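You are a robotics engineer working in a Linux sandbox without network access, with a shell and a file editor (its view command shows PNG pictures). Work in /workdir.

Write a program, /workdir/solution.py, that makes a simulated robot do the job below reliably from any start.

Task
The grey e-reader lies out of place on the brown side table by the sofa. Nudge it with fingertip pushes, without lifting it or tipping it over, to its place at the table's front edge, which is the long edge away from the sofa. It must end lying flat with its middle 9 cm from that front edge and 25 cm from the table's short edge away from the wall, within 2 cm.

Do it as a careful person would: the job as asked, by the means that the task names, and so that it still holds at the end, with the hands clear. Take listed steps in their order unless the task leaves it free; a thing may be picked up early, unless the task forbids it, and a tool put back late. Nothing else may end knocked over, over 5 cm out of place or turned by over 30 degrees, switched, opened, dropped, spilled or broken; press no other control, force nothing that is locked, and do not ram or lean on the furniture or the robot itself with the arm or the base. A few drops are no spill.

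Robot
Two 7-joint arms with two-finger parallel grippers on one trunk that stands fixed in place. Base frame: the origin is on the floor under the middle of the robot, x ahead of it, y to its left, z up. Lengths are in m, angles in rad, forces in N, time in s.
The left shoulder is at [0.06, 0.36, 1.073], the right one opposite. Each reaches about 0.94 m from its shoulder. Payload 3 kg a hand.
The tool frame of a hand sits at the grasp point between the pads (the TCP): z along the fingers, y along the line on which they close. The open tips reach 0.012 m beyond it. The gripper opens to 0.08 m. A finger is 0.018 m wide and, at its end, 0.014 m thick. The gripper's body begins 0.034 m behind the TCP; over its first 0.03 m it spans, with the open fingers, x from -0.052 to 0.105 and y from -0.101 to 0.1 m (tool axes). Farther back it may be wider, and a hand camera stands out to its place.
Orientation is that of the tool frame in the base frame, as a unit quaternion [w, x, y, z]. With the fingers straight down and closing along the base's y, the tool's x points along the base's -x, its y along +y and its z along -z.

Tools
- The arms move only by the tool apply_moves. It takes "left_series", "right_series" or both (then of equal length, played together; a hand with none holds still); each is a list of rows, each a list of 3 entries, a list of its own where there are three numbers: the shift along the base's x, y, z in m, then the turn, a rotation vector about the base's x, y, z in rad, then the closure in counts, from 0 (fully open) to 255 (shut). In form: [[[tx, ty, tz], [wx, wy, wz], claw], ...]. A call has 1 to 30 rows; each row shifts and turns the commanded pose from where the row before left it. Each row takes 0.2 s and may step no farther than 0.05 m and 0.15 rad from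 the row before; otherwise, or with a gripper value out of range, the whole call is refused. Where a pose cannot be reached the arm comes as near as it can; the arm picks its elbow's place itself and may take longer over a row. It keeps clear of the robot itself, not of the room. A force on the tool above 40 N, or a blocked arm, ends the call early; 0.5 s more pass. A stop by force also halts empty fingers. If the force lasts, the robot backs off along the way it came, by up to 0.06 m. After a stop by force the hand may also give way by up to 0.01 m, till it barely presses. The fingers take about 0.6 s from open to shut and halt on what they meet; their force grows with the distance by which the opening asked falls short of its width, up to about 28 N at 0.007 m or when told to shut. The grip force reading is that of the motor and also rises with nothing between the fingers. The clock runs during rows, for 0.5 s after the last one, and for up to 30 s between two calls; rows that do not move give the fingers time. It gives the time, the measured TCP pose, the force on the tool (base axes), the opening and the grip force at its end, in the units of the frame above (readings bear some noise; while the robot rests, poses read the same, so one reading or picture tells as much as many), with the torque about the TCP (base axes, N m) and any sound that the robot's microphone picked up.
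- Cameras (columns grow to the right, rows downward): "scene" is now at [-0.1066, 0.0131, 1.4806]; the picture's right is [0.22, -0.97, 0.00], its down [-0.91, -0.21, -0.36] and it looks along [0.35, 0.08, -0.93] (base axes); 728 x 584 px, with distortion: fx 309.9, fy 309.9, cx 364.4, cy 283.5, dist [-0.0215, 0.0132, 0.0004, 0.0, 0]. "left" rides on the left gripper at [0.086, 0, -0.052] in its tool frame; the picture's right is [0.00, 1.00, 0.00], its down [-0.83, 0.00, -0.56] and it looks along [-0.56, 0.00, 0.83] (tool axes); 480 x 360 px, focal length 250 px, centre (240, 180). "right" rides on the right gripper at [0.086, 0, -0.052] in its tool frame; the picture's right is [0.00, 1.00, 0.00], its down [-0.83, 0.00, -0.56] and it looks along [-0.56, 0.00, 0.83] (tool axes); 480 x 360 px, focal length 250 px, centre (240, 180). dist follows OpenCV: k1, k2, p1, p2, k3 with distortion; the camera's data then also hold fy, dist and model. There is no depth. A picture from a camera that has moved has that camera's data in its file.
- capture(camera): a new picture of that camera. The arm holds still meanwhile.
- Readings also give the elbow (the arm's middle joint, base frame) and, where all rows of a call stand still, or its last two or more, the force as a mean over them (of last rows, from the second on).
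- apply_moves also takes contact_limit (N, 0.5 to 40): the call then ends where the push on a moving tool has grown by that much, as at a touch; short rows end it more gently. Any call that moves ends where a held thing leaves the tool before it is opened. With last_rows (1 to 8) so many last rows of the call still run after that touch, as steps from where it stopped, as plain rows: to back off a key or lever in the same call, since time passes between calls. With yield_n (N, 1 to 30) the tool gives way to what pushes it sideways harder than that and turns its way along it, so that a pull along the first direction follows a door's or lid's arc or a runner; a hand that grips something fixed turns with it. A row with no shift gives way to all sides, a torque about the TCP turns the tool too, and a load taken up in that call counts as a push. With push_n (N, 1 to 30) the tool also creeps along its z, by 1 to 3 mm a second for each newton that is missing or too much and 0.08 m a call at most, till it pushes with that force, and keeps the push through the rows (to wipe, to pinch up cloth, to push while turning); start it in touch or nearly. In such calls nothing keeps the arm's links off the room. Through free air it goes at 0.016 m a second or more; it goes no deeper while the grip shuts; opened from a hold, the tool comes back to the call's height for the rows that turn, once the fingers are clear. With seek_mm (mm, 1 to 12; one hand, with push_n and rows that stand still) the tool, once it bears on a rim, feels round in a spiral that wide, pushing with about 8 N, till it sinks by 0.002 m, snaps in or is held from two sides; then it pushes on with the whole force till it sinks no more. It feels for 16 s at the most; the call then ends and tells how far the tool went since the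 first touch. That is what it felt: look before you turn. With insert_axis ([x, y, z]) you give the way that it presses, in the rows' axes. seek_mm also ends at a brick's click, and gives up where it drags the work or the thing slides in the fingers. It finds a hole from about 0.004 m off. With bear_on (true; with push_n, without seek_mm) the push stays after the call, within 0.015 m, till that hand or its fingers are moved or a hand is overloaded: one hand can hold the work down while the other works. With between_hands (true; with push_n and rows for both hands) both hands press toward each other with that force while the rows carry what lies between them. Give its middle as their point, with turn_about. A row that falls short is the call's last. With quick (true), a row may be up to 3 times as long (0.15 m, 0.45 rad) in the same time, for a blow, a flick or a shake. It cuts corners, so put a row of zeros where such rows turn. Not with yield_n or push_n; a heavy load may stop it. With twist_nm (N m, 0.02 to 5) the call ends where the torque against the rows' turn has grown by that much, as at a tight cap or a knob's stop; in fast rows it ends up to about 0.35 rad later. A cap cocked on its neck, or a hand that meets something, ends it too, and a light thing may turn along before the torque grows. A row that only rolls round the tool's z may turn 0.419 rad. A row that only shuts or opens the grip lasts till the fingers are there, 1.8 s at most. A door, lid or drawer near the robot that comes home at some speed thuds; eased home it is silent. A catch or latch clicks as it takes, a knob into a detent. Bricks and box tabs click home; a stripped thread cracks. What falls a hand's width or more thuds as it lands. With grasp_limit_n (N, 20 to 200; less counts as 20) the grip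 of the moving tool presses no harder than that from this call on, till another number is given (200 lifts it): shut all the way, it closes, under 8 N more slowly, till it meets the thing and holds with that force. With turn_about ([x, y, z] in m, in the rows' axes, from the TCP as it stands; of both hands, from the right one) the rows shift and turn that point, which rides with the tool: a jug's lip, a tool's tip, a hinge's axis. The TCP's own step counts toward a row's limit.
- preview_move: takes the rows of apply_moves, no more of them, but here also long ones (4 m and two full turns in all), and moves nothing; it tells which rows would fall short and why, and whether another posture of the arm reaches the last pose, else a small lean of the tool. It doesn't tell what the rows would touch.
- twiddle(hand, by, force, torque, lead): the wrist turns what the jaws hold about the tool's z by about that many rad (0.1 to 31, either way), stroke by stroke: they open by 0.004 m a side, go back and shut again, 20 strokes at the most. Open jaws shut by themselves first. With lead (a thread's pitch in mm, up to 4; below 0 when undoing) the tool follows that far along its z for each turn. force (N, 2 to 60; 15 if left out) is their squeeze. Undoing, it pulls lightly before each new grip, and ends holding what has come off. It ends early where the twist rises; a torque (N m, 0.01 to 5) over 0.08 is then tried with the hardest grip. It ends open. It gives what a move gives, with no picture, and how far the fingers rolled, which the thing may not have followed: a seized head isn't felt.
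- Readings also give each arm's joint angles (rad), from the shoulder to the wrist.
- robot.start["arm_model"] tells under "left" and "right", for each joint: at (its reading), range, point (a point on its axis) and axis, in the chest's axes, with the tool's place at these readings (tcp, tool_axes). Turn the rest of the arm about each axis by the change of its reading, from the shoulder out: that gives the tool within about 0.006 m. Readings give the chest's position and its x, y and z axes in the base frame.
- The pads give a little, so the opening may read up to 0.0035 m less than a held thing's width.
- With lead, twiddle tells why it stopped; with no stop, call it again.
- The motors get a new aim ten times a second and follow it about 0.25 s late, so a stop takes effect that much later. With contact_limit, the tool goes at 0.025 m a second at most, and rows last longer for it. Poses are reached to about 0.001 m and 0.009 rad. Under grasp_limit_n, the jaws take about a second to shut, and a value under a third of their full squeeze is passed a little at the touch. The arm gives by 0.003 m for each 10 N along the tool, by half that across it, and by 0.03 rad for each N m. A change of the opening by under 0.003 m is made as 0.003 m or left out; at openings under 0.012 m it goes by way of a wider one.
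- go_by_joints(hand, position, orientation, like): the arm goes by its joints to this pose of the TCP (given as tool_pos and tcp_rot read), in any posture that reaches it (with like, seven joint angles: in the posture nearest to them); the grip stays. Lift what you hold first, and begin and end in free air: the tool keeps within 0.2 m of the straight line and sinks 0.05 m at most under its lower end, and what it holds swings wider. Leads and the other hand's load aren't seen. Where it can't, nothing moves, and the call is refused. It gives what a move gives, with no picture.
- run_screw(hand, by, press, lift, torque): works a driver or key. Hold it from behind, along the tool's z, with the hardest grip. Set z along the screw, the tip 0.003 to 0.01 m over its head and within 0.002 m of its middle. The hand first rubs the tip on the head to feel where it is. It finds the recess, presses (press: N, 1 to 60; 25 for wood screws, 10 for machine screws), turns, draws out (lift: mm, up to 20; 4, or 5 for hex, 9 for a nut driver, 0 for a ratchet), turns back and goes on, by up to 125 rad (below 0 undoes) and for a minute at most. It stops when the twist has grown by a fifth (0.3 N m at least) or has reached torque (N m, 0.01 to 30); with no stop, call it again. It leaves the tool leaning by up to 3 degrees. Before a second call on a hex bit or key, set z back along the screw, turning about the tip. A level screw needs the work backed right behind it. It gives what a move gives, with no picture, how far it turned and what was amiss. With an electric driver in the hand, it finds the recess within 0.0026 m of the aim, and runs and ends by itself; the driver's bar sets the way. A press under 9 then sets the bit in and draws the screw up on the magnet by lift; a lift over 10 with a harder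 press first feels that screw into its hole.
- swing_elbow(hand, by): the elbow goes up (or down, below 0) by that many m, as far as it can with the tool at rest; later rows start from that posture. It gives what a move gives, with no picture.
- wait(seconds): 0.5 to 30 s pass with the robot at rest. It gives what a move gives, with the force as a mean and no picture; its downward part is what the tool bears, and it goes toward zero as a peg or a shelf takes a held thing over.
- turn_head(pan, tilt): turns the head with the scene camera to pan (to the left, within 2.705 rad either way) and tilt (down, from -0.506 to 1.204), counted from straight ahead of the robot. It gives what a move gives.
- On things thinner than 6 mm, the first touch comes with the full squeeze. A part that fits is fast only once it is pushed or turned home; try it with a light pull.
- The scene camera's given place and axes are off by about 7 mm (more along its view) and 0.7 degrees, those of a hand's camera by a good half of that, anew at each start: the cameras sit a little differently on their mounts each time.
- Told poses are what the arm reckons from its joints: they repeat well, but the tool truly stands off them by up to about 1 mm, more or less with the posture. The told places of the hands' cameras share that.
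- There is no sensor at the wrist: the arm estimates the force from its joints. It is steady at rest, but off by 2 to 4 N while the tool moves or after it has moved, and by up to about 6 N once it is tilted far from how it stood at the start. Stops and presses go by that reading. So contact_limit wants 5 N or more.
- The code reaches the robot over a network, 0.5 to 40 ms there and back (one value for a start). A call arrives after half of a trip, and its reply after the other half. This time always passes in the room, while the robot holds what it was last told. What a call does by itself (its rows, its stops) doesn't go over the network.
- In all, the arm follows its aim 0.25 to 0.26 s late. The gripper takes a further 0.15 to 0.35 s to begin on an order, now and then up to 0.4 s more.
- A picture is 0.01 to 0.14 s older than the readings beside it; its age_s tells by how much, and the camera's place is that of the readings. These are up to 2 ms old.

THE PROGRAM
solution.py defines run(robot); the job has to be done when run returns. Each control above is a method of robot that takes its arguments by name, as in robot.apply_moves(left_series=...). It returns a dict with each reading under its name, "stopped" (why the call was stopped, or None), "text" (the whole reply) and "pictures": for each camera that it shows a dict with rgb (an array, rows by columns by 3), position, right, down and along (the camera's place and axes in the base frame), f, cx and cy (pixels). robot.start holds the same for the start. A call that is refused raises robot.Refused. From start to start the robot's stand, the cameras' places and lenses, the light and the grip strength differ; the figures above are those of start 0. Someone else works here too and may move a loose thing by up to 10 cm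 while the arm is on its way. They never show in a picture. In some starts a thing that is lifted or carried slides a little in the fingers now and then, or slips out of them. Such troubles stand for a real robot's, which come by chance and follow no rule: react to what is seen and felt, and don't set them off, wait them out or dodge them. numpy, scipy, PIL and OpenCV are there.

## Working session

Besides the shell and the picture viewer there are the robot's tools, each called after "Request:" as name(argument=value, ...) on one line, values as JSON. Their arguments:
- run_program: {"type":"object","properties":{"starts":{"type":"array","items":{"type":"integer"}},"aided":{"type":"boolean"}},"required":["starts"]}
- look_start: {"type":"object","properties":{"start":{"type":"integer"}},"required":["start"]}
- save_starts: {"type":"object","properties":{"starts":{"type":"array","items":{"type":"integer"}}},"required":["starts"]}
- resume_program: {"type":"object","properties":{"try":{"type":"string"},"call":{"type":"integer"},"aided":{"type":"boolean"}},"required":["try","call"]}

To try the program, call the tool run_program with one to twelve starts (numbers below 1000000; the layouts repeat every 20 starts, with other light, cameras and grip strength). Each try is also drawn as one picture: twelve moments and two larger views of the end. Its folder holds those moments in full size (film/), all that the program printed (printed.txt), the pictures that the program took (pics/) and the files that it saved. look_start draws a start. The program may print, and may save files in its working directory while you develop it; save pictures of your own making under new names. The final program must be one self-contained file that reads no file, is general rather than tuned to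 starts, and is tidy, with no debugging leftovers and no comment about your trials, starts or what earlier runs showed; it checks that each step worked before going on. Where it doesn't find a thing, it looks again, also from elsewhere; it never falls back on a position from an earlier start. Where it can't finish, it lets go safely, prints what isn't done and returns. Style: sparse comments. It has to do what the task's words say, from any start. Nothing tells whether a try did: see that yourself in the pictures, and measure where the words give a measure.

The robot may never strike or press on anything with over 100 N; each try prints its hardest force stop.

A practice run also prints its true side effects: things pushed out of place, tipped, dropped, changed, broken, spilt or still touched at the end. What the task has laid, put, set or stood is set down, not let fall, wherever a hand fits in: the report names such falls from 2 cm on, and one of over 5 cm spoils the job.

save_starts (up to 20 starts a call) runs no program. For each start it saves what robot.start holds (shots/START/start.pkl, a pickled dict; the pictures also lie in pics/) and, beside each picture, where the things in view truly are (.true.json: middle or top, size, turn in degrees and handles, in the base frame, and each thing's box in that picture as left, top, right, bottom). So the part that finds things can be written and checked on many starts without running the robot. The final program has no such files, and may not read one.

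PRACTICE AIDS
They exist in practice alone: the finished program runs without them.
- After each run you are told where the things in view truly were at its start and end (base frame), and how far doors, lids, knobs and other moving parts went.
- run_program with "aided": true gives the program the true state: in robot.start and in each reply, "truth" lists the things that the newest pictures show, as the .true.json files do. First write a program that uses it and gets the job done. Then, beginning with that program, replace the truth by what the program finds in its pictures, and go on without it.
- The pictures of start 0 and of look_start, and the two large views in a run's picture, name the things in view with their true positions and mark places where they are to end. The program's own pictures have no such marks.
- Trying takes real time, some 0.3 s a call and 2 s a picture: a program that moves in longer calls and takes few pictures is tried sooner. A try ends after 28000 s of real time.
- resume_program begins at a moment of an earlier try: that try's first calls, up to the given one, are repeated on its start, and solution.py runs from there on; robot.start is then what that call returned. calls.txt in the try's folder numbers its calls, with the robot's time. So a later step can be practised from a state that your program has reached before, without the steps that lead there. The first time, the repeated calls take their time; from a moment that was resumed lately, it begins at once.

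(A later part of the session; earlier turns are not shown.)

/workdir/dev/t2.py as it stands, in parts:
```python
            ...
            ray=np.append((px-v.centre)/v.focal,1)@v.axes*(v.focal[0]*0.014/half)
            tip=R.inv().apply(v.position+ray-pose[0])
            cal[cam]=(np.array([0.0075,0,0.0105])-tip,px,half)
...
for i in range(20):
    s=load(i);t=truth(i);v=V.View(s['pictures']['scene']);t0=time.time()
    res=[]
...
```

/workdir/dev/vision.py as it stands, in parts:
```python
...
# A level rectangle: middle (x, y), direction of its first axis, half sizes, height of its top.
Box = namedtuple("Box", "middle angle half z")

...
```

Request:
run_program(starts=[0], aided=true)

```text
start 0: the program ran to its end; ended at 278 s after 244 calls; force stops 0; side effects: none; picture: runs/007_start0/film.png
truly, at the start (base frame, m): e-reader middle [0.58, -0.085, 0.554], turned -110.0 degrees
truly, at the end (base frame, m): e-reader middle [0.623, -0.114, 0.554], turned -114.0 degrees
PUSH right 70 25 0.07 turn 0 lean 0 gap 0.0 0.005 0.003 -> err n,t [ 0.2 -8.5] turned 0.0 0 [ 0.582 -0.018]
PUSH right 250 25 0.07 turn 180 lean 0 gap 0.0 0.005 0.003 -> err n,t [  0.6 -12.6] turned 0.0 0 [ 0.576 -0.084]
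PUSH right 70 25 0.07 turn 0 lean 0 gap 0.0 0.012 0.003 -> err n,t [ 0.1 -5.4] turned 0.0 0 [ 0.575 -0.016]
PUSH right 250 25 0.07 turn 180 lean 0 gap 0.0 0.012 0.003 -> err n,t [ 0.5 -6.3] turned 0.0 0 [ 0.575 -0.084]
PUSH right 70 25 0.07 turn 0 lean 0 gap 0.0 0.025 0.003 -> err n,t [-0.9 -2.6] turned 0.0 0 [ 0.571 -0.016]
PUSH right 250 25 0.07 turn 180 lean 0 gap 0.0 0.025 0.003 -> err n,t [ 0.7 -4.1] turned 0.0 0 [ 0.573 -0.085]
PUSH right 70 -25 0.07 turn 0 lean 0 gap 0.0 0.012 0.003 -> err n,t [-0.1  4.7] turned 0.0 0 [ 0.618 -0.034]
PUSH right 250 -25 0.07 turn 180 lean 0 gap 0.0 0.012 0.003 -> err n,t [0.2 3.8] turned 0.0 0 [ 0.572 -0.085]
PUSH right 70 25 0.07 turn 0 lean 10 gap 0.0 0.005 0.003 -> err n,t [ -0.3 -24.7] turned -1.0 0 [ 0.589 -0.024]
PUSH right 250 25 0.07 turn 180 lean 10 gap 0.0 0.005 0.003 -> err n,t [ 1.5 -8.9] turned 0.0 0 [ 0.585 -0.092]
PUSH right 70 25 0.07 turn 0 lean 10 gap 0.0 0.015 0.003 -> err n,t [ -0.4 -23.6] turned 0.0 0 [ 0.602 -0.031]
PUSH right 250 25 0.07 turn 180 lean 10 gap 0.0 0.015 0.003 -> err n,t [ 1.6 -3.6] turned 0.0 0 [ 0.603 -0.101]
PUSH right 70 25 0.07 turn 0 lean 0 gap 0.06 0.005 0.003 -> err n,t [  0.2 -22.3] turned -1.0 0 [ 0.619 -0.039]
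PUSH right 250 25 0.07 turn 180 lean 0 gap 0.06 0.005 0.003 -> err n,t [  0.6 -14.5] turned 0.0 0 [ 0.609 -0.104]
PUSH right 70 25 0.07 turn 0 lean 0 gap 0.06 0.015 0.003 -> err n,t [ -0.9 -21.6] turned -1.0 0 [ 0.625 -0.043]
PUSH right 250 25 0.07 turn 180 lean 0 gap 0.06 0.015 0.003 -> err n,t [ 0.6 -1.3] turned 0.0 0 [ 0.626 -0.113]
PUSH right 70 25 0.07 turn -90 lean 0 gap 0.0 0.005 0.003 -> err n,t [-0.5 -3.9] turned 0.0 0 [ 0.627 -0.045]
PUSH right 250 25 0.07 turn 90 lean 0 gap 0.0 0.005 0.003 -> err n,t [-0.1 -4.9] turned 0.0 0 [ 0.625 -0.113]
PUSH right 70 25 0.07 turn -90 lean 0 gap 0.0 0.015 0.003 -> err n,t [-1.8 -3.4] turned -1.0 0 [ 0.625 -0.046]
PUSH right 250 25 0.07 turn 90 lean 0 gap 0.0 0.015 0.003 -> err n,t [-1.3 -1.9] turned 0.0 0 [ 0.625 -0.114]
PUSH right 70 25 0.07 turn -90 lean 10 gap 0.0 0.015 0.003 -> err n,t [-0.8 -0.6] turned -1.0 0 [ 0.624 -0.045]
PUSH right 250 25 0.07 turn 90 lean 10 gap 0.0 0.015 0.003 -> err n,t [-0.5 -1.3] turned 1.0 0 [ 0.623 -0.114]
```

```bash
cd /workdir; cat > solution.py <<'E'
"""Nudge the e-reader to its place on the side table with pushes of the shut fingertips."""
from collections import namedtuple
from itertools import product

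import cv2
import numpy as np
from scipy.optimize import least_squares
from scipy.sparse import csr_matrix
from scipy.sparse.csgraph import dijkstra
from scipy.spatial import cKDTree
from scipy.spatial.transform import Rotation

PLACE = np.array([0.25, 0.09])  # from the short edge away from the wall, from the front edge
TOLERANCE = 0.02
CLOSE_ENOUGH = 0.006
MAX_ROUNDS = 16

READER_HALF = np.array([0.0625, 0.05])
READER_THICK = 0.009

# The hand, in the tool frame.
TIP_LENGTH = 0.012
TIP_HALF = np.array([0.009, 0.014])
TIP_EDGE = np.array([0.0075, 0.0, 0.0105])  # the end of the shut fingers that the camera sees
BODY = np.array([[x, side * y, -0.034] for x, y in ((-0.052, 0.015), (-0.022, 0.1), (0.022, 0.1), (0.105, 0.03))
                 for side in (-1, 1)])
CAMERA = np.array([0.086, 0.0, -0.052])

# The arms.
SIDE = {"left": 1, "right": -1}
SHOULDER = {hand: np.array([0.06, 0.36 * side, 1.073]) for hand, side in SIDE.items()}
ARM_LENGTH = 0.719  # shoulder to wrist
WRIST_OFFSET = 0.088
WRIST_TO_TIP = 0.219
ROLL_SPAN = np.radians(145)

# Heights of the fingertips over the table, and the sizes of a push.
SURVEY_HEIGHT = 0.36
TRAVEL_HEIGHT = 0.15
HOVER_HEIGHT = 0.018
PUSH_HEIGHT = 0.003
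RUN_UP = 0.012
BACK_OFF = 0.006
LONGEST_PUSH = 0.11

# A level rectangle: middle (x, y), direction of its first axis, half sizes, height of its top.
Box = namedtuple("Box", "middle angle half z")
# The tool's attitude: fingers down, turned by yaw, then tipped by a level rotation vector.
Attitude = namedtuple("Attitude", "yaw lean")
# A way to push: the arm, the direction of the push and the tool's turn from it in quarter turns, its lean in degrees.
Style = namedtuple("Style", "hand side turn lean")
Push = namedtuple("Push", "style attitude shift")


class Trouble(Exception):
    pass


def axes(angle):
    c, s = np.cos(angle), np.sin(angle)
    return np.array([[c, s], [-s, c]])


def at_height(xy, z):
    xy = np.asarray(xy, float)
    return np.concatenate([xy, np.broadcast_to(z, xy.shape[:-1])[..., None]], axis=-1)


def wrap(angle, period=2 * np.pi):
    return (angle + period / 2) % period - period / 2


def square_grid(middle, angle, span, cell):
    ticks = np.arange(-round(span / cell), round(span / cell) + 1) * cell
    return middle + np.stack(np.meshgrid(ticks, ticks, indexing="ij"), axis=-1) @ axes(angle)


# ---------------------------------------------------------------- seeing

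class View:
    """A picture as colour maps, with its camera. Pixels that the fingers hide are NaN."""

    def __init__(self, picture):
        self.position = np.array(picture["position"], float)
        self.axes = np.array([picture[key] for key in ("right", "down", "along")], float)
        self.focal = np.array([picture["f"], picture.get("fy", picture["f"])])
        self.centre = np.array([picture["cx"], picture["cy"]]) - 0.5
        self.dist = picture.get("dist")
        logs = np.log(cv2.GaussianBlur(picture["rgb"].astype(np.float32), (0, 0), 0.7) + 8)
        self.blue = logs[..., 2]
        self.brown = logs[..., 0] - logs[..., 2]
        self.grey = logs[..., 2] - 0.75 * logs[..., 0]

    def sample(self, image, xy, z):
        local = (at_height(xy, z) - self.position) @ self.axes.T
        x, y = np.moveaxis(local[..., :2] / np.maximum(local[..., 2:], 0.001), -1, 0)
        if self.dist is not None:
            k1, k2, p1, p2, k3 = self.dist
            r2 = x * x + y * y
            gain = 1 + r2 * (k1 + r2 * (k2 + r2 * k3))
            x, y = (x * gain + 2 * p1 * x * y + p2 * (r2 + 2 * x * x),
                    y * gain + 2 * p2 * x * y + p1 * (r2 + 2 * y * y))
        pixels = np.clip(self.centre + self.focal * np.stack([x, y], axis=-1), -1e4, 1e4)
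        return cv2.remap(image, pixels.astype(np.float32), None, cv2.INTER_LINEAR, borderValue=np.nan)

    def slide(self, xy, z, new_z):
        """Where the lines of sight through xy at height z meet the height new_z."""
        eye = self.position
        return eye[:2] + (xy - eye[:2]) * np.asarray((eye[2] - new_z) / (eye[2] - z))[..., None]

    def find_fingertips(self):
        """Match, pixel and half width of the shut fingers' end: two light strips with dark pads between."""
        left, top = int(self.centre[0]) - 95, int(self.centre[1]) + 30
        area = np.ascontiguousarray(self.blue[top:top + 115, left:left + 190])
        rows, columns = np.mgrid[-8:28, -48:49]
        across = np.abs(columns) / (1 + 0.0031 * rows)
        matches = []
        for half in np.arange(28, 45, 0.25):
            inside = np.minimum(np.minimum(half - across, across - 0.62 * half), rows)
            strips = np.clip(0.5 + inside / 2, 0, 1).astype(np.float32)
            _, score, _, (u, v) = cv2.minMaxLoc(cv2.matchTemplate(area, strips, cv2.TM_CCOEFF_NORMED))
            matches.append((score, (left + u + 48, top + v + 8), half))
        return max(matches)

    def hide_fingers(self, pixel, half):
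        outline = np.array([[-1.2, -0.15], [1.2, -0.15], [1.45, 0.85], [4.5, 4.5], [-4.5, 4.5], [-1.45, 0.85]])
        hidden = cv2.fillPoly(np.zeros(self.blue.shape, np.uint8), [np.int32(pixel + half * outline)], 1)
        self.brown[hidden > 0] = self.grey[hidden > 0] = np.nan


def edge_points(view, image, box, depth, search):
    """Points near each side of the box where the image falls off outward, with their side and height."""
    offsets = np.linspace(-search, search, 41)
    span = int(np.clip(round(0.08 / search), 2, 6))
    points, sides, heights = [], [], []
    for side in range(4):
        normal, along = axes(box.angle + side * np.pi / 2)
        foot = box.middle + normal * box.half[side % 2]
        # A side that faces the camera is outlined by its lower edge.
        z = box.z - depth * ((view.position[:2] - foot) @ normal > 0)
        line = foot + np.linspace(-0.88, 0.88, 24)[:, None] * along * box.half[1 - side % 2]
        profiles = view.sample(image, line[:, None] + offsets[:, None] * normal, z)
        fall = cv2.blur(np.nan_to_num(profiles[:, :-2 * span] - profiles[:, 2 * span:]), (span | 1, 1))
        peak = fall.argmax(axis=1)
        found = (fall.max(axis=1) > 0.15) & (peak > 0) & (peak < fall.shape[1] - 1)
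        points += list((line + offsets[peak + span, None] * normal)[found])
        sides += [side] * found.sum()
        heights += [z] * found.sum()
    return np.reshape(points, (-1, 2)), np.array(sides, int), np.array(heights)


def fit_box(view, image, box, depth, searches, free=None):
    """Fit the box's place, and its "half" or "z" if free. Also gives the share of each side that was found."""
    for search in searches:
        points, sides, heights = edge_points(view, image, box, depth, search)
        if len(points) < 12:
            return box, np.zeros(4)

        def changed(x):
            return Box(box.middle + x[:2], box.angle + x[2], box.half + x[3:5] * (free == "half"),
                       box.z + x[5] * (free == "z"))

        def misfit(x):
            new = changed(x)
            turn = new.angle + sides * np.pi / 2
            arm = view.slide(points, heights, heights + new.z - box.z) - new.middle
            return np.append(arm[:, 0] * np.cos(turn) + arm[:, 1] * np.sin(turn) - new.half[sides % 2], 0.01 * x)

        fit = least_squares(misfit, np.zeros(6), loss="cauchy", f_scale=search / 8)
        box = changed(fit.x)
    return box, np.bincount(sides[np.abs(fit.fun[:-6]) < 0.003], minlength=4) / 24


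def match_reader(view, middle, span, z, cell=0.004):
    """The rectangle of the e-reader's size whose weakest side stands out best against brown."""
    matches = []
    for angle in np.radians(np.arange(0, 180, 6)):
        grid = square_grid(middle, angle, span, cell)
        brown = view.sample(view.brown, grid, z)
        seen, brown = np.isfinite(brown).astype(np.float32), np.nan_to_num(brown)
        contrasts = []
        for axis in (0, 1):
            length = int(1.8 * READER_HALF[1 - axis] / cell) | 1
            size = (length, 1) if axis == 0 else (1, length)
            share = cv2.blur(seen, size)
            band = np.where(share > 0.4, cv2.blur(brown, size) / np.maximum(share, 0.4), np.nan)
            inner, outer = (round((READER_HALF[axis] + step) / cell) for step in (-0.009, 0.009))
            contrasts += [np.roll(band, way * outer, axis) - np.roll(band, way * inner, axis) for way in (-1, 1)]
        score = np.nan_to_num(np.min(contrasts, axis=0))
        matches.append((score.max(), Box(grid.reshape(-1, 2)[score.argmax()], angle, READER_HALF, z)))
    return max(matches, key=lambda match: match[0])


def find_reader(view, middle, span, heights, free=None):
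    """The e-reader within span of middle, at about one of these heights, or None."""
    matches = [match_reader(view, middle, span, z) for z in heights]
    for score, rough in sorted(matches, key=lambda match: -match[0]):
        reader, found = fit_box(view, view.grey, rough, READER_THICK, (0.02, 0.012, 0.008), free)
        if score > 0.15 and found.min() > 0.25 and found.mean() > 0.65:
            return reader
    return None


class Table:
    """The table's top. Its coordinates run from the free corner toward the wall and toward the sofa."""

    def __init__(self, box):
        order = np.argsort(-box.half)
        ways = axes(box.angle)[order]
        # The robot stands on the open floor, so the edges away from wall and sofa are those that face it.
        self.axes = ways * np.sign(ways @ box.middle)[:, None]
        self.size = 2 * box.half[order]
        self.corner = box.middle - self.size / 2 @ self.axes

    def point(self, coordinates):
        return self.corner + np.asarray(coordinates) @ self.axes

    def coordinates(self, xy):
        return (xy - self.corner) @ self.axes.T


def find_table(view, reader):
    """The brown top that the e-reader lies on, or None. Its outline is true if the camera is over it."""
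    z = reader.z - READER_THICK
    grid = square_grid(reader.middle, 0.0, 0.7, 0.003)
    brown = np.nan_to_num(view.sample(view.brown, grid, z), nan=-1.0)
    near = np.linalg.norm(grid - reader.middle, axis=-1) < 0.12
    for slack in (0.25, 0.17, 0.33):
        wood = (brown > np.percentile(brown[near], 80) - slack).astype(np.uint8)
        wood = cv2.morphologyEx(wood, cv2.MORPH_OPEN, np.ones((7, 7), np.uint8))
        _, labels = cv2.connectedComponents(wood)
        top = labels == np.bincount(labels[near], wood[near]).argmax()
        middle, size, degrees = cv2.minAreaRect(grid[top].astype(np.float32))
        rough = Box(np.array(middle), np.radians(degrees), np.array(size) / 2, z)
        box, found = fit_box(view, view.brown, rough, 0.0, (0.04, 0.015, 0.01), "half")
        if found.min() >= 0.15 and found.mean() > 0.5 and box.half.max() > max(1.1 * box.half.min(), PLACE[0] / 2):
            return Table(box)
    return None


# ---------------------------------------------------------------- planning

def rotation(attitude):
    return Rotation.from_rotvec([*attitude.lean, 0.0]) * Rotation.from_euler("yz", [np.pi, attitude.yaw])


def bearing(hand, xy):
    dx, dy = xy[:2] - SHOULDER[hand][:2]
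    return np.arctan2(dy, dx)


def wrist_yaw(hand, xy, yaw):
    """The yaw as the wrist reaches it, and how far that is from the middle of its range."""
    middle = bearing(hand, xy) - SIDE[hand] * np.pi / 4
    return middle + wrap(yaw - middle), abs(wrap(yaw - middle))


def spare_reach(hand, tips, tool):
    x, y, z = np.moveaxis((SHOULDER[hand] - tips) @ tool.as_matrix(), -1, 0)
    return ARM_LENGTH - np.hypot(np.hypot(x, y) - WRIST_OFFSET, z + WRIST_TO_TIP)


def tip_height(tool):
    """How high the middle of the fingers' end is when its lowest corner just clears the table."""
    return PUSH_HEIGHT + np.abs(tool.as_matrix()[2, :2]) @ TIP_HALF


def attitude_for(style, reader):
    """The tool's attitude for this style, or None if the wrist, the table or the thin edge rule it out."""
    heading = reader.angle + style.side * np.pi / 2
    yaw, roll = wrist_yaw(style.hand, reader.middle, heading + style.turn * np.pi / 2)
    attitude = Attitude(yaw, -np.radians(style.lean) * axes(bearing(style.hand, reader.middle))[1])
    tool = rotation(attitude)
    leading_edge = at_height(axes(-style.turn * np.pi / 2)[0] * TIP_HALF * [-1, 1], 0.0)
    lowest_body = tool.apply(BODY - [0, 0, TIP_LENGTH])[:, 2].min()
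    fits = (roll < ROLL_SPAN and tip_height(tool) + lowest_body > READER_THICK + 0.012
            and tip_height(tool) + tool.apply(leading_edge)[2] < READER_THICK - 0.001)
    return attitude if fits else None


def stroke(reader, style, shift):
    """The fingertips' way for a shift: start, touch, end and release, from the e-reader's middle."""
    normal, along = axes(reader.angle + style.side * np.pi / 2)
    depth, width = np.roll(READER_HALF, style.side)
    # The line of the push goes through the e-reader's middle, so that it doesn't turn.
    aside = np.clip(-0.9 * depth * (shift @ along) / (shift @ normal), 0.016 - width, width - 0.016)
    touch = np.multiply.outer(aside, along) - (depth + TIP_HALF[style.turn % 2]) * normal
    return np.array([touch - RUN_UP * normal, touch, touch + shift, touch + shift - BACK_OFF * normal])


def push_costs(table, reader, style, attitude, starts, shifts):
    """What each push costs in this style; infinite where it is out of reach or too near sofa or wall."""
    normal, along = axes(reader.angle + style.side * np.pi / 2)
    ahead, aside = shifts @ normal, np.abs(shifts @ along)
    # A finger's back carries the edge along at a slant; the fingers' narrow sides slip more.
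    slant = 0.7 if style.turn % 2 else 0.25
    usable = (ahead > 0.003) & (aside <= np.minimum(slant * ahead + 0.003, ahead))
    tool = rotation(attitude)
    tips = starts[usable] + stroke(reader, style, shifts[usable])
    reach = spare_reach(style.hand, at_height(tips, reader.z - READER_THICK + tip_height(tool)), tool).min(axis=0)
    extent = (tool.apply(BODY - [0, 0, TIP_LENGTH])[:, :2] @ table.axes.T).max(axis=0)
    room = (table.size - extent - table.coordinates(tips)).min(axis=(0, 2))
    cost = (1 + 2 * ahead + 8 * aside ** 2 / np.maximum(ahead, 0.003) / slant)[usable]
    cost += 0.02 * style.lean + 0.1 * abs(attitude.yaw) + 0.1 * (style.turn % 2 == 0)
    cost += 25 * np.maximum(0.025 - reach, 0) + 25 * np.maximum(0.015 - room, 0)
    costs = np.full(len(shifts), np.inf)
    costs[usable] = np.where((reach > 0.004) & (room > -0.005), cost, np.inf)
    return costs


def plan_push(table, reader, hand, failed):
    """The first push of the cheapest chain of straight pushes to the place, or None."""
    goal = table.point(PLACE)
    grid = square_grid(reader.middle, reader.angle, 0.4, 0.01).reshape(-1, 2)
    inside = table.coordinates(grid)
    detour = np.linalg.norm(grid - reader.middle, axis=1) + np.linalg.norm(grid - goal, axis=1)
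    keep = (np.minimum(inside, table.size - inside).min(axis=1) > 0.07) & (detour < detour.min() + 0.09)
    stops = np.vstack([reader.middle, goal, grid[keep]])
    pairs = cKDTree(stops).query_pairs(LONGEST_PUSH, output_type="ndarray")
    source, target = np.vstack([pairs, pairs[:, ::-1]]).T
    shifts = stops[target] - stops[source]

    best, choice, options = np.full(len(shifts), np.inf), np.zeros(len(shifts), int), []
    for style in map(Style._make, product(SIDE, range(4), range(4), (0, 10, 20))):
        attitude = attitude_for(style, reader)
        if attitude is None:
            continue
        costs = push_costs(table, reader, style, attitude, stops[source], shifts)
        costs[source == 0] += np.inf if style in failed else 0.2 * (style.hand != hand)
        choice[costs < best] = len(options)
        best = np.minimum(best, costs)
        options.append((style, attitude))

    possible = np.isfinite(best)
    backward = csr_matrix((best[possible], (target[possible], source[possible])), shape=(len(stops),) * 2)
    total, onward = dijkstra(backward, indices=1, return_predecessors=True)
    if not np.isfinite(total[0]):
        return None
    first = np.flatnonzero((source == 0) & (target == onward[0]))[0]
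    return Push(*options[choice[first]], shifts[first])


# ---------------------------------------------------------------- acting

UPRIGHT = Attitude(0.0, np.zeros(2))
LOOKING_DOWN = Attitude(0.0, np.array([0.0, 0.35]))


class Arms:
    """Moves the shut fingertips and takes pictures. One hand works at a time while the other is parked."""

    def __init__(self, robot):
        self.robot = robot
        self.reading = robot.start
        self.working = None
        self.mounts = {}

    def pose(self, hand):
        w, x, y, z = self.reading[hand + "_tcp_rot"]
        return np.array(self.reading[hand + "_tool_pos"]), Rotation.from_quat([x, y, z, w])

    def tip(self, hand):
        position, tool = self.pose(hand)
        return position + tool.apply([0, 0, TIP_LENGTH])

    def attitude(self, hand):
        position, tool = self.pose(hand)
        w, x, y, z = np.roll((tool * rotation(UPRIGHT).inv()).as_quat(), 1)
        yaw = wrist_yaw(hand, position, 2 * np.arctan2(z, w))[0]
        return Attitude(yaw, (tool * rotation(Attitude(yaw, np.zeros(2))).inv()).as_rotvec()[:2])

    def move(self, hand, tip, attitude, step=0.035, contact_limit=None):
        """Go straight there; tells whether the fingertips arrived unhindered."""
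        position, tool = self.pose(hand)
        now = self.attitude(hand)
        shift = tip - rotation(attitude).apply([0, 0, TIP_LENGTH]) - position
        turn = np.hypot(attitude.yaw - now.yaw, np.linalg.norm(attitude.lean - now.lean))
        count = int(max(np.linalg.norm(shift) / step, turn / 0.13)) + 1
        rows = []
        for part in np.arange(1, count + 1) / count:
            onward = rotation(Attitude(*(a + part * (b - a) for a, b in zip(now, attitude))))
            rows.append([(shift / count).tolist(), (onward * tool.inv()).as_rotvec().tolist(), 255])
            tool = onward
        guard = {"contact_limit": contact_limit} if contact_limit else {}
        for first in range(0, count, 30):
            self.reading = self.robot.apply_moves(**{hand + "_series": rows[first:first + 30]}, **guard)
            if self.reading["stopped"]:
                return False
        return np.linalg.norm(self.tip(hand) - tip) < 0.006

    def can_follow(self, hand, tips):
        rows = [[shift.tolist(), [0, 0, 0], 255] for shift in np.diff([self.tip(hand), *tips], axis=0)]
        return "fall short" not in self.robot.preview_move(**{hand + "_series": rows})["text"]

    def rise(self, hand, z):
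        tip = self.tip(hand)
        if tip[2] < z - 0.01:
            self.move(hand, at_height(tip[:2], z), self.attitude(hand))
        if self.tip(hand)[2] < z - 0.03:
            raise Trouble(f"the {hand} hand could not be raised")

    def park(self, hand):
        spot = SHOULDER[hand] + [0.36, 0.02 * SIDE[hand], -0.16]
        self.rise(hand, spot[2] - 0.08)
        if not any(self.move(hand, spot, UPRIGHT) for _ in range(2)):
            raise Trouble(f"the {hand} hand could not be drawn back")

    def travel(self, hand, tip, attitude):
        if self.working not in (None, hand):
            self.park(self.working)
        self.working = hand
        return self.move(hand, tip, attitude)

    def head_view(self):
        return View(self.robot.capture(camera="scene")["pictures"]["scene"])

    def hand_view(self, hand):
        """The hand camera's view, its place corrected by where it sees the fingertips; None if it doesn't."""
        view = View(self.robot.capture(camera=hand)["pictures"][hand])
        position, tool = self.pose(hand)
        if hand not in self.mounts:
            score, pixel, half = view.find_fingertips()
            if score < 0.7:
                return None
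            sight = np.append((pixel - view.centre) / view.focal, 1) @ view.axes * view.focal[0] * TIP_HALF[1] / half
            self.mounts[hand] = (TIP_EDGE - tool.inv().apply(view.position + sight - position), pixel, half)
        correction, pixel, half = self.mounts[hand]
        view.position += tool.apply(correction)
        view.hide_fingers(pixel, half)
        return view


class Job:
    def __init__(self, robot):
        self.robot = robot
        self.arms = Arms(robot)
        self.reader = None
        self.table = None
        self.z = None  # of the table's top

    def spot_reader(self):
        """Find the e-reader roughly with the head camera."""
        for pan, tilt in ((0.0, 1.0), (0.4, 0.9), (-0.4, 0.9), (0.0, 0.7), (0.9, 1.0), (-0.9, 1.0)):
            self.robot.turn_head(pan=pan, tilt=tilt)
            reader = find_reader(self.arms.head_view(), 0.6 * axes(pan)[0], 0.5, np.arange(0.35, 0.8, 0.07), "z")
            if reader is not None:
                return reader
        raise Trouble("the e-reader was not found")

    def views(self, spots, height, attitude):
        """Views with the camera over each spot in turn, by whichever hands reach there."""
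        tool = rotation(attitude)
        for spot in spots:
            tip = at_height(spot - tool.apply(CAMERA - [0, 0, TIP_LENGTH])[:2], self.z + height)
            reach = {hand: spare_reach(hand, tip, tool) for hand in SIDE}
            for hand in sorted(SIDE, key=lambda hand: (hand != self.arms.working, -reach[hand])):
                if reach[hand] > 0.005 and self.arms.travel(hand, tip, attitude):
                    view = self.arms.hand_view(hand)
                    if view is not None:
                        yield view

    def survey(self, spots, free=None):
        """Measure the e-reader and the table's edges in one picture from above."""
        for view in self.views(spots, SURVEY_HEIGHT, LOOKING_DOWN):
            heights = self.z + READER_THICK + np.array([0.0, -0.04, 0.04] if free else [0.0])
            reader = find_reader(view, self.reader.middle, 0.35, heights, free)
            table = None if reader is None else find_table(view, reader)
            if table is not None:
                self.reader, self.table, self.z = reader, table, reader.z - READER_THICK
                return True
        return False

    def gauge_height(self):
        """The table's height, from how large the e-reader looks from near by."""
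        spots = self.reader.middle + [[-0.095, 0.0], [-0.12, 0.04], [-0.12, -0.04], [-0.17, 0.0]]
        for view in self.views(spots, TRAVEL_HEIGHT, UPRIGHT):
            reader = find_reader(view, self.reader.middle, 0.25, [self.reader.z], "z")
            if reader is not None and abs(reader.z - self.reader.z) < 0.025:
                self.reader, self.z = reader, reader.z - READER_THICK
                return True
        return False

    def find_scene(self):
        for _ in range(3):
            self.reader = self.spot_reader()
            self.z = self.reader.z - READER_THICK
            spots = self.reader.middle + [[-0.08, 0.01], [-0.13, 0.0], [-0.05, 0.06], [-0.05, -0.06]]
            if self.survey(spots, "z") and self.gauge_height():
                return
            for hand in SIDE:
                self.arms.park(hand)
        raise Trouble("the e-reader and the table could not be measured")

    def measure(self):
        """How far the e-reader is from its place."""
        for _ in range(2):
            if self.survey(self.table.point([[0.09, 0.09], [0.06, 0.06], [0.06, 0.17], [0.17, 0.06], [0.15, 0.15]])):
                return np.linalg.norm(self.table.coordinates(self.reader.middle) - PLACE)
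            self.arms.park(self.arms.working)
            self.find_scene()
        raise Trouble("the e-reader and the table's edges could not be seen together")

    def confirm(self, style, reader):
        """The e-reader as seen from just before it, or None if it is not where it was."""
        view = self.arms.hand_view(style.hand)
        if view is None:
            return None
        seen, found = fit_box(view, view.grey, reader, READER_THICK, (0.015, 0.008, 0.008))
        pushed, left, _, right = np.roll(found, -(style.side + 2))
        unmoved = np.linalg.norm(seen.middle - reader.middle) < 0.01 and abs(seen.angle - reader.angle) < 0.1
        return seen if unmoved and pushed > 0.25 and max(left, right) > 0.2 else None

    def nudge(self, push):
        """Make one push. Gives "pushed", "moved" if the e-reader was not in its spot, or "hindered"."""
        style, attitude, shift = push
        arms, hand, reader = self.arms, style.hand, self.reader
        low = self.z + tip_height(rotation(attitude))
        way = reader.middle + stroke(reader, style, shift)
        if not (arms.travel(hand, at_height(way[0], self.z + TRAVEL_HEIGHT), attitude)
                and arms.can_follow(hand, at_height(way, low))
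                and (hand in arms.mounts or arms.hand_view(hand) is not None)):
            return "hindered"
        for z, step in ((low + HOVER_HEIGHT, 0.005), (low, 0.0008)):
            arrived = arms.move(hand, at_height(way[0], z), attitude, step, contact_limit=8)
            reader = self.confirm(style, reader)
            if reader is None:
                return "moved"
            if not arrived:
                return "hindered"
            way = reader.middle + stroke(reader, style, shift)
        arrived = all(arms.move(hand, tip, attitude, 0.005, contact_limit=12) for tip in at_height(way[1:3], low))
        arms.move(hand, arms.tip(hand) + at_height(way[3] - way[2], 0.001), attitude, 0.005, contact_limit=12)
        return "pushed" if arrived else "hindered"

    def clear_hand(self):
        if self.arms.working is not None:
            self.arms.rise(self.arms.working, self.z + TRAVEL_HEIGHT)

    def work(self):
        """Push until the e-reader is in place; gives the distance that is left."""
        for hand in SIDE:
            self.arms.park(hand)
        self.find_scene()
        error, failed = self.measure(), set()
        for _ in range(MAX_ROUNDS):
            if error < CLOSE_ENOUGH:
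                break
            before = self.reader
            push = plan_push(self.table, before, self.arms.working, failed)
            if push is None:
                print("No push is left that the arms can make.")
                break
            outcome = self.nudge(push)
            self.clear_hand()
            error = self.measure()
            moved = np.linalg.norm(self.reader.middle - before.middle)
            print(f"{push.style} {np.degrees(push.attitude.yaw):.0f} {push.shift.round(4)} {(self.reader.middle - before.middle).round(4)} {outcome}, {100 * error:.1f} cm to go", self.reader.middle.round(4), round(self.z, 4), self.table.point(PLACE).round(4), self.table.size.round(3), self.arms.reading['clock'])
            if moved > min(0.01, 0.5 * np.linalg.norm(push.shift)):
                failed.clear()
            else:
                failed.add(push.style)
        return error


def run(robot):
    job = Job(robot)
    try:
        error = job.work()
    except (Trouble, robot.Refused) as trouble:
        print(f"Not done: the e-reader is not known to be in its place, as {trouble}.")
        try:
            job.clear_hand()
        except (Trouble, robot.Refused) as trouble:
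            print(f"The hand is not clear of the table: {trouble}.")
        return
    from_short, from_front = 100 * job.table.coordinates(job.reader.middle)
    print(f"{'Done' if error < TOLERANCE else 'Not done'}: the e-reader's middle is {from_front:.1f} cm "
          f"from the front edge and {from_short:.1f} cm from the short edge.")
E
cat > dev/cover.py <<'E'
import sys,time; sys.path.insert(0,'/workdir')
import numpy as np, solution as S
from multiprocessing import Pool
a=np.array([1,1])/2**.5;b=np.array([1,-1])/2**.5
ST={0:(0.58,-0.085),1:(0.651,-0.014),2:(0.615,0.021),3:(0.615,-0.049)}
def sim(arg):
    k,ang,r=arg
    c0=np.array(ST[k]); O=c0+[0.041,0.154]-0.25*a-0.09*b
    T=S.Table(S.Box(O+0.271*a+0.188*b,np.pi/4,np.array([0.271,0.188]),0.55))
    c=c0+r*np.array([np.cos(np.radians(ang)),np.sin(np.radians(ang))]); hand='right'; out=[]; t=time.time()
    co=T.coordinates(c)
    for i in range(12):
        if np.linalg.norm(c-T.point(S.PLACE))<0.006: return f'{arg} {co.round(2)} ok {len(out)} '+' '.join(out)+' %.1fs'%((time.time()-t)/max(1,len(out)))
        R=S.Box(c,np.radians(-20),S.READER_HALF,0.559)
        p=S.plan_push(T,R,hand,set())
        if p is None: break
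        n,tt=S.axes(R.angle+p.style.side*np.pi/2)
        c=c+p.shift-0.15*(p.shift@tt)*tt; hand=p.style.hand
        out.append('%s%d/y%d/l%d(%d,%d)'%(hand[0],p.style.side,np.degrees(p.attitude.yaw).round(),p.style.lean,1000*p.shift@n,1000*p.shift@tt))
    return f'{arg} {co.round(2)} FAIL {np.linalg.norm(c-T.point(S.PLACE)):.3f} '+' '.join(out)
if __name__=='__main__':
    args=[(k,0,0) for k in ST]+[(k,ang,0.1) for k in ST for ang in range(-120,180,20)]
    with Pool(2) as P:
        for l in P.imap(sim,args): print(l,flush=True)
E
OMP_NUM_THREADS=1 OPENBLAS_NUM_THREADS=1 timeout 570 python3 dev/cover.py
```

```text
(0, 0, 0) [0.11 0.17] ok 2 r1/y-20/l0(100,9) r1/y-20/l0(58,5) 0.4s
(1, 0, 0) [0.11 0.17] ok 2 r1/y-20/l0(100,9) l1/y-20/l0(58,5) 0.3s
(2, 0, 0) [0.11 0.17] ok 2 r1/y-20/l0(100,9) l1/y-20/l0(58,5) 0.4s
(3, 0, 0) [0.11 0.17] ok 2 r1/y-20/l0(100,9) r1/y-20/l0(58,5) 0.4s
(0, -120, 0.1) [0.02 0.2 ] ok 3 r1/y-20/l0(80,0) r1/y-20/l0(70,0) r1/y-20/l0(107,-3) 0.6s
(0, -100, 0.1) [0.03 0.23] ok 3 r1/y-20/l0(79,10) r1/y-20/l0(79,10) r1/y-20/l0(97,14) 0.6s
(0, -80, 0.1) [0.05 0.25] ok 3 r1/y-20/l0(70,20) r1/y-20/l0(70,20) r1/y-20/l0(105,30) 0.7s
(0, -60, 0.1) [0.09 0.27] ok 3 r1/y-20/l0(100,9) r2/y-20/l0(80,-19) r1/y-20/l0(106,2) 0.6s
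(0, -40, 0.1) [0.12 0.27] ok 3 r1/y-20/l0(90,10) r2/y-20/l10(89,-9) r1/y-20/l0(94,9) 0.7s
(0, -20, 0.1) [0.15 0.26] ok 3 r1/y-20/l0(59,20) r2/y-20/l10(89,-9) r1/y-20/l0(90,7) 0.6s
(0, 0, 0.1) [0.18 0.24] ok 2 r1/y-20/l0(90,50) r2/y70/l10(65,-34) 0.5s
(0, 20, 0.1) [0.2  0.21] ok 2 r2/y-20/l10(80,-9) r1/y-20/l0(85,10) 0.4s
(0, 40, 0.1) [0.21 0.18] ok 2 r2/y70/l10(60,-9) r1/y-20/l0(63,4) 0.2s
(0, 60, 0.1) [0.21 0.14] ok 1 r1/y-20/l0(60,31) 0.2s
(0, 80, 0.1) [0.19 0.11] ok 1 r1/y-20/l0(60,-3) 0.1s
(0, 100, 0.1) [0.17 0.09] ok 1 r1/y-20/l0(72,-35) 0.1s
(0, 120, 0.1) [0.14 0.07] ok 2 r0/y70/l0(49,0) r1/y-20/l0(94,-12) 0.2s
(0, 140, 0.1) [0.1  0.07] ok 2 r0/y70/l0(70,20) r1/y-20/l0(107,-9) 0.3s
(0, 160, 0.1) [0.07 0.08] ok 3 r0/y70/l0(90,50) r1/y-20/l0(10,0) r1/y-20/l0(106,4) 0.3s
(1, -120, 0.1) [0.02 0.2 ] ok 3 r1/y-20/l0(100,0) r1/y-20/l0(50,0) l1/y-20/l0(107,-3) 0.5s
(1, -100, 0.1) [0.03 0.23] ok 3 r1/y-20/l0(79,10) r1/y-20/l0(79,10) l1/y-20/l0(97,14) 0.6s
(1, -80, 0.1) [0.05 0.25] ok 3 r1/y-20/l0(70,20) r1/y-20/l0(100,29) l1/y-20/l0(75,21) 0.6s
(1, -60, 0.1) [0.09 0.27] ok 4 r1/y-20/l0(50,10) r1/y-20/l0(70,49) r1/y-20/l10(70,29) l1/y-20/l0(33,14) 0.5s
(1, -40, 0.1) [0.12 0.27] ok 4 r1/y-20/l0(39,10) r1/y-20/l10(90,59) l1/y-20/l10(99,40) l3/y-20/l0(37,-14) 0.5s
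(1, -20, 0.1) [0.15 0.26] ok 4 r1/y-20/l10(90,59) l1/y-20/l10(99,40) l1/y-20/l0(30,9) l3/y-20/l0(61,-20) 0.3s
(1, 0, 0.1) [0.18 0.24] ok 3 r1/y-20/l10(70,49) l1/y-20/l10(99,40) l3/y-20/l10(45,-31) 0.4s
(1, 20, 0.1) [0.2  0.21] ok 3 l3/y-200/l20(50,-10) r1/y-20/l10(90,59) l1/y-20/l10(54,31) 0.4s
(1, 40, 0.1) [0.21 0.18] ok 2 l1/y-200/l20(90,59) l3/y-20/l10(17,-13) 0.2s
(1, 60, 0.1) [0.21 0.14] ok 1 l1/y-20/l10(60,31) 0.2s
(1, 80, 0.1) [0.19 0.11] ok 1 l1/y-20/l0(60,-3) 0.2s
(1, 100, 0.1) [0.17 0.09] ok 1 l1/y-20/l0(72,-35) 0.2s
(1, 120, 0.1) [0.14 0.07] ok 2 r0/y70/l0(49,0) l1/y-20/l0(94,-12) 0.2s
(1, 140, 0.1) [0.1  0.07] ok 2 r0/y70/l0(69,19) l1/y-20/l0(107,-9) 0.3s
(1, 160, 0.1) [0.07 0.08] ok 3 r0/y70/l0(89,49) r1/y-20/l0(10,0) l1/y-20/l0(106,4) 0.3s
(2, -120, 0.1) [0.02 0.2 ] ok 3 r1/y-20/l0(100,0) r1/y-20/l0(50,0) l1/y-20/l0(107,-3) 0.4s
(2, -100, 0.1) [0.03 0.23] ok 3 r1/y-20/l0(79,10) r1/y-20/l0(79,10) l1/y-20/l0(97,14) 0.6s
(2, -80, 0.1) [0.05 0.25] ok 3 r1/y-20/l0(70,20) r1/y-20/l0(70,20) l1/y-20/l0(105,30) 0.7s
(2, -60, 0.1) [0.09 0.27] ok 4 r1/y-20/l0(50,0) r1/y-20/l0(80,40) l1/y-20/l0(93,56) l2/y-20/l0(8,0) 0.5s
(2, -40, 0.1) [0.12 0.27] ok 5 r1/y-20/l0(50,10) r1/y-20/l10(90,59) l3/y-20/l0(30,-10) l1/y-20/l0(82,40) l2/y-20/l0(6,0) 0.4s
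(2, -20, 0.1) [0.15 0.26] ok 4 r1/y-20/l10(90,50) l1/y-20/l10(89,59) l1/y-20/l0(19,9) l3/y-20/l0(41,-12) 0.4s
(2, 0, 0.1) [0.18 0.24] ok 4 r1/y-20/l10(90,59) l3/y-20/l0(49,-19) l1/y-20/l0(84,40) l2/y-20/l0(6,0) 0.3s
(2, 20, 0.1) [0.2  0.21] ok 2 l1/y-20/l10(90,50) l2/y-20/l10(48,-4) 0.3s
(2, 40, 0.1) [0.21 0.18] ok 2 l1/y-20/l0(70,29) l2/y-20/l10(38,-2) 0.2s
(2, 60, 0.1) [0.21 0.14] ok 1 l1/y-20/l0(60,31) 0.2s
(2, 80, 0.1) [0.19 0.11] ok 1 l1/y-20/l0(60,-3) 0.2s
(2, 100, 0.1) [0.17 0.09] ok 1 l1/y-20/l0(72,-35) 0.1s
(2, 120, 0.1) [0.14 0.07] ok 2 r0/y70/l0(49,0) l1/y-20/l0(94,-12) 0.2s
(2, 140, 0.1) [0.1  0.07] ok 2 r0/y70/l0(69,19) l1/y-20/l0(107,-9) 0.2s
(2, 160, 0.1) [0.07 0.08] ok 3 r0/y70/l0(89,49) r1/y-20/l0(10,0) l1/y-20/l0(106,4) 0.3s
(3, -120, 0.1) [0.02 0.2 ] ok 3 r1/y-20/l0(100,0) r1/y-20/l0(50,0) r1/y-20/l0(107,-3) 0.5s
(3, -100, 0.1) [0.03 0.23] ok 3 r1/y-20/l0(79,10) r1/y-20/l0(79,10) r1/y-20/l0(97,14) 0.6s
(3, -80, 0.1) [0.05 0.25] ok 3 r1/y-20/l0(80,19) r1/y-20/l0(70,20) r1/y-20/l0(95,30) 0.7s
(3, -60, 0.1) [0.09 0.27] ok 4 r1/y-20/l0(50,0) r1/y-20/l0(80,40) r1/y-20/l0(93,56) l2/y-20/l10(8,0) 0.6s
(3, -40, 0.1) [0.12 0.27] ok 4 r1/y-20/l0(79,30) r1/y-20/l0(40,29) r1/y-20/l10(90,50) l3/y-20/l0(17,-14) 0.5s
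(3, -20, 0.1) [0.15 0.26] ok 3 r1/y-20/l0(90,39) r1/y-20/l10(70,49) l2/y-200/l20(37,1) 0.5s
(3, 0, 0.1) [0.18 0.24] ok 4 r1/y-20/l10(90,59) l3/y-20/l0(50,-10) r1/y-20/l0(84,48) l2/y-20/l10(7,0) 0.3s
(3, 20, 0.1) [0.2  0.21] ok 2 r1/y-20/l10(89,59) l2/y-200/l20(39,-4) 0.3s
(3, 40, 0.1) [0.21 0.18] ok 2 r1/y-20/l10(90,50) l2/y70/l10(21,17) 0.2s
(3, 60, 0.1) [0.21 0.14] ok 1 r1/y-20/l0(60,31) 0.1s
(3, 80, 0.1) [0.19 0.11] ok 1 r1/y-20/l0(60,-3) 0.1s
(3, 100, 0.1) [0.17 0.09] ok 1 r1/y-20/l0(72,-35) 0.1s
(3, 120, 0.1) [0.14 0.07] ok 2 r0/y70/l0(49,0) r1/y-20/l0(94,-12) 0.1s
(3, 140, 0.1) [0.1  0.07] ok 2 r0/y70/l0(69,19) r1/y-20/l0(107,-9) 0.2s
(3, 160, 0.1) [0.07 0.08] ok 3 r0/y70/l0(89,49) r1/y-20/l0(10,0) r1/y-20/l0(106,4) 0.2s
```

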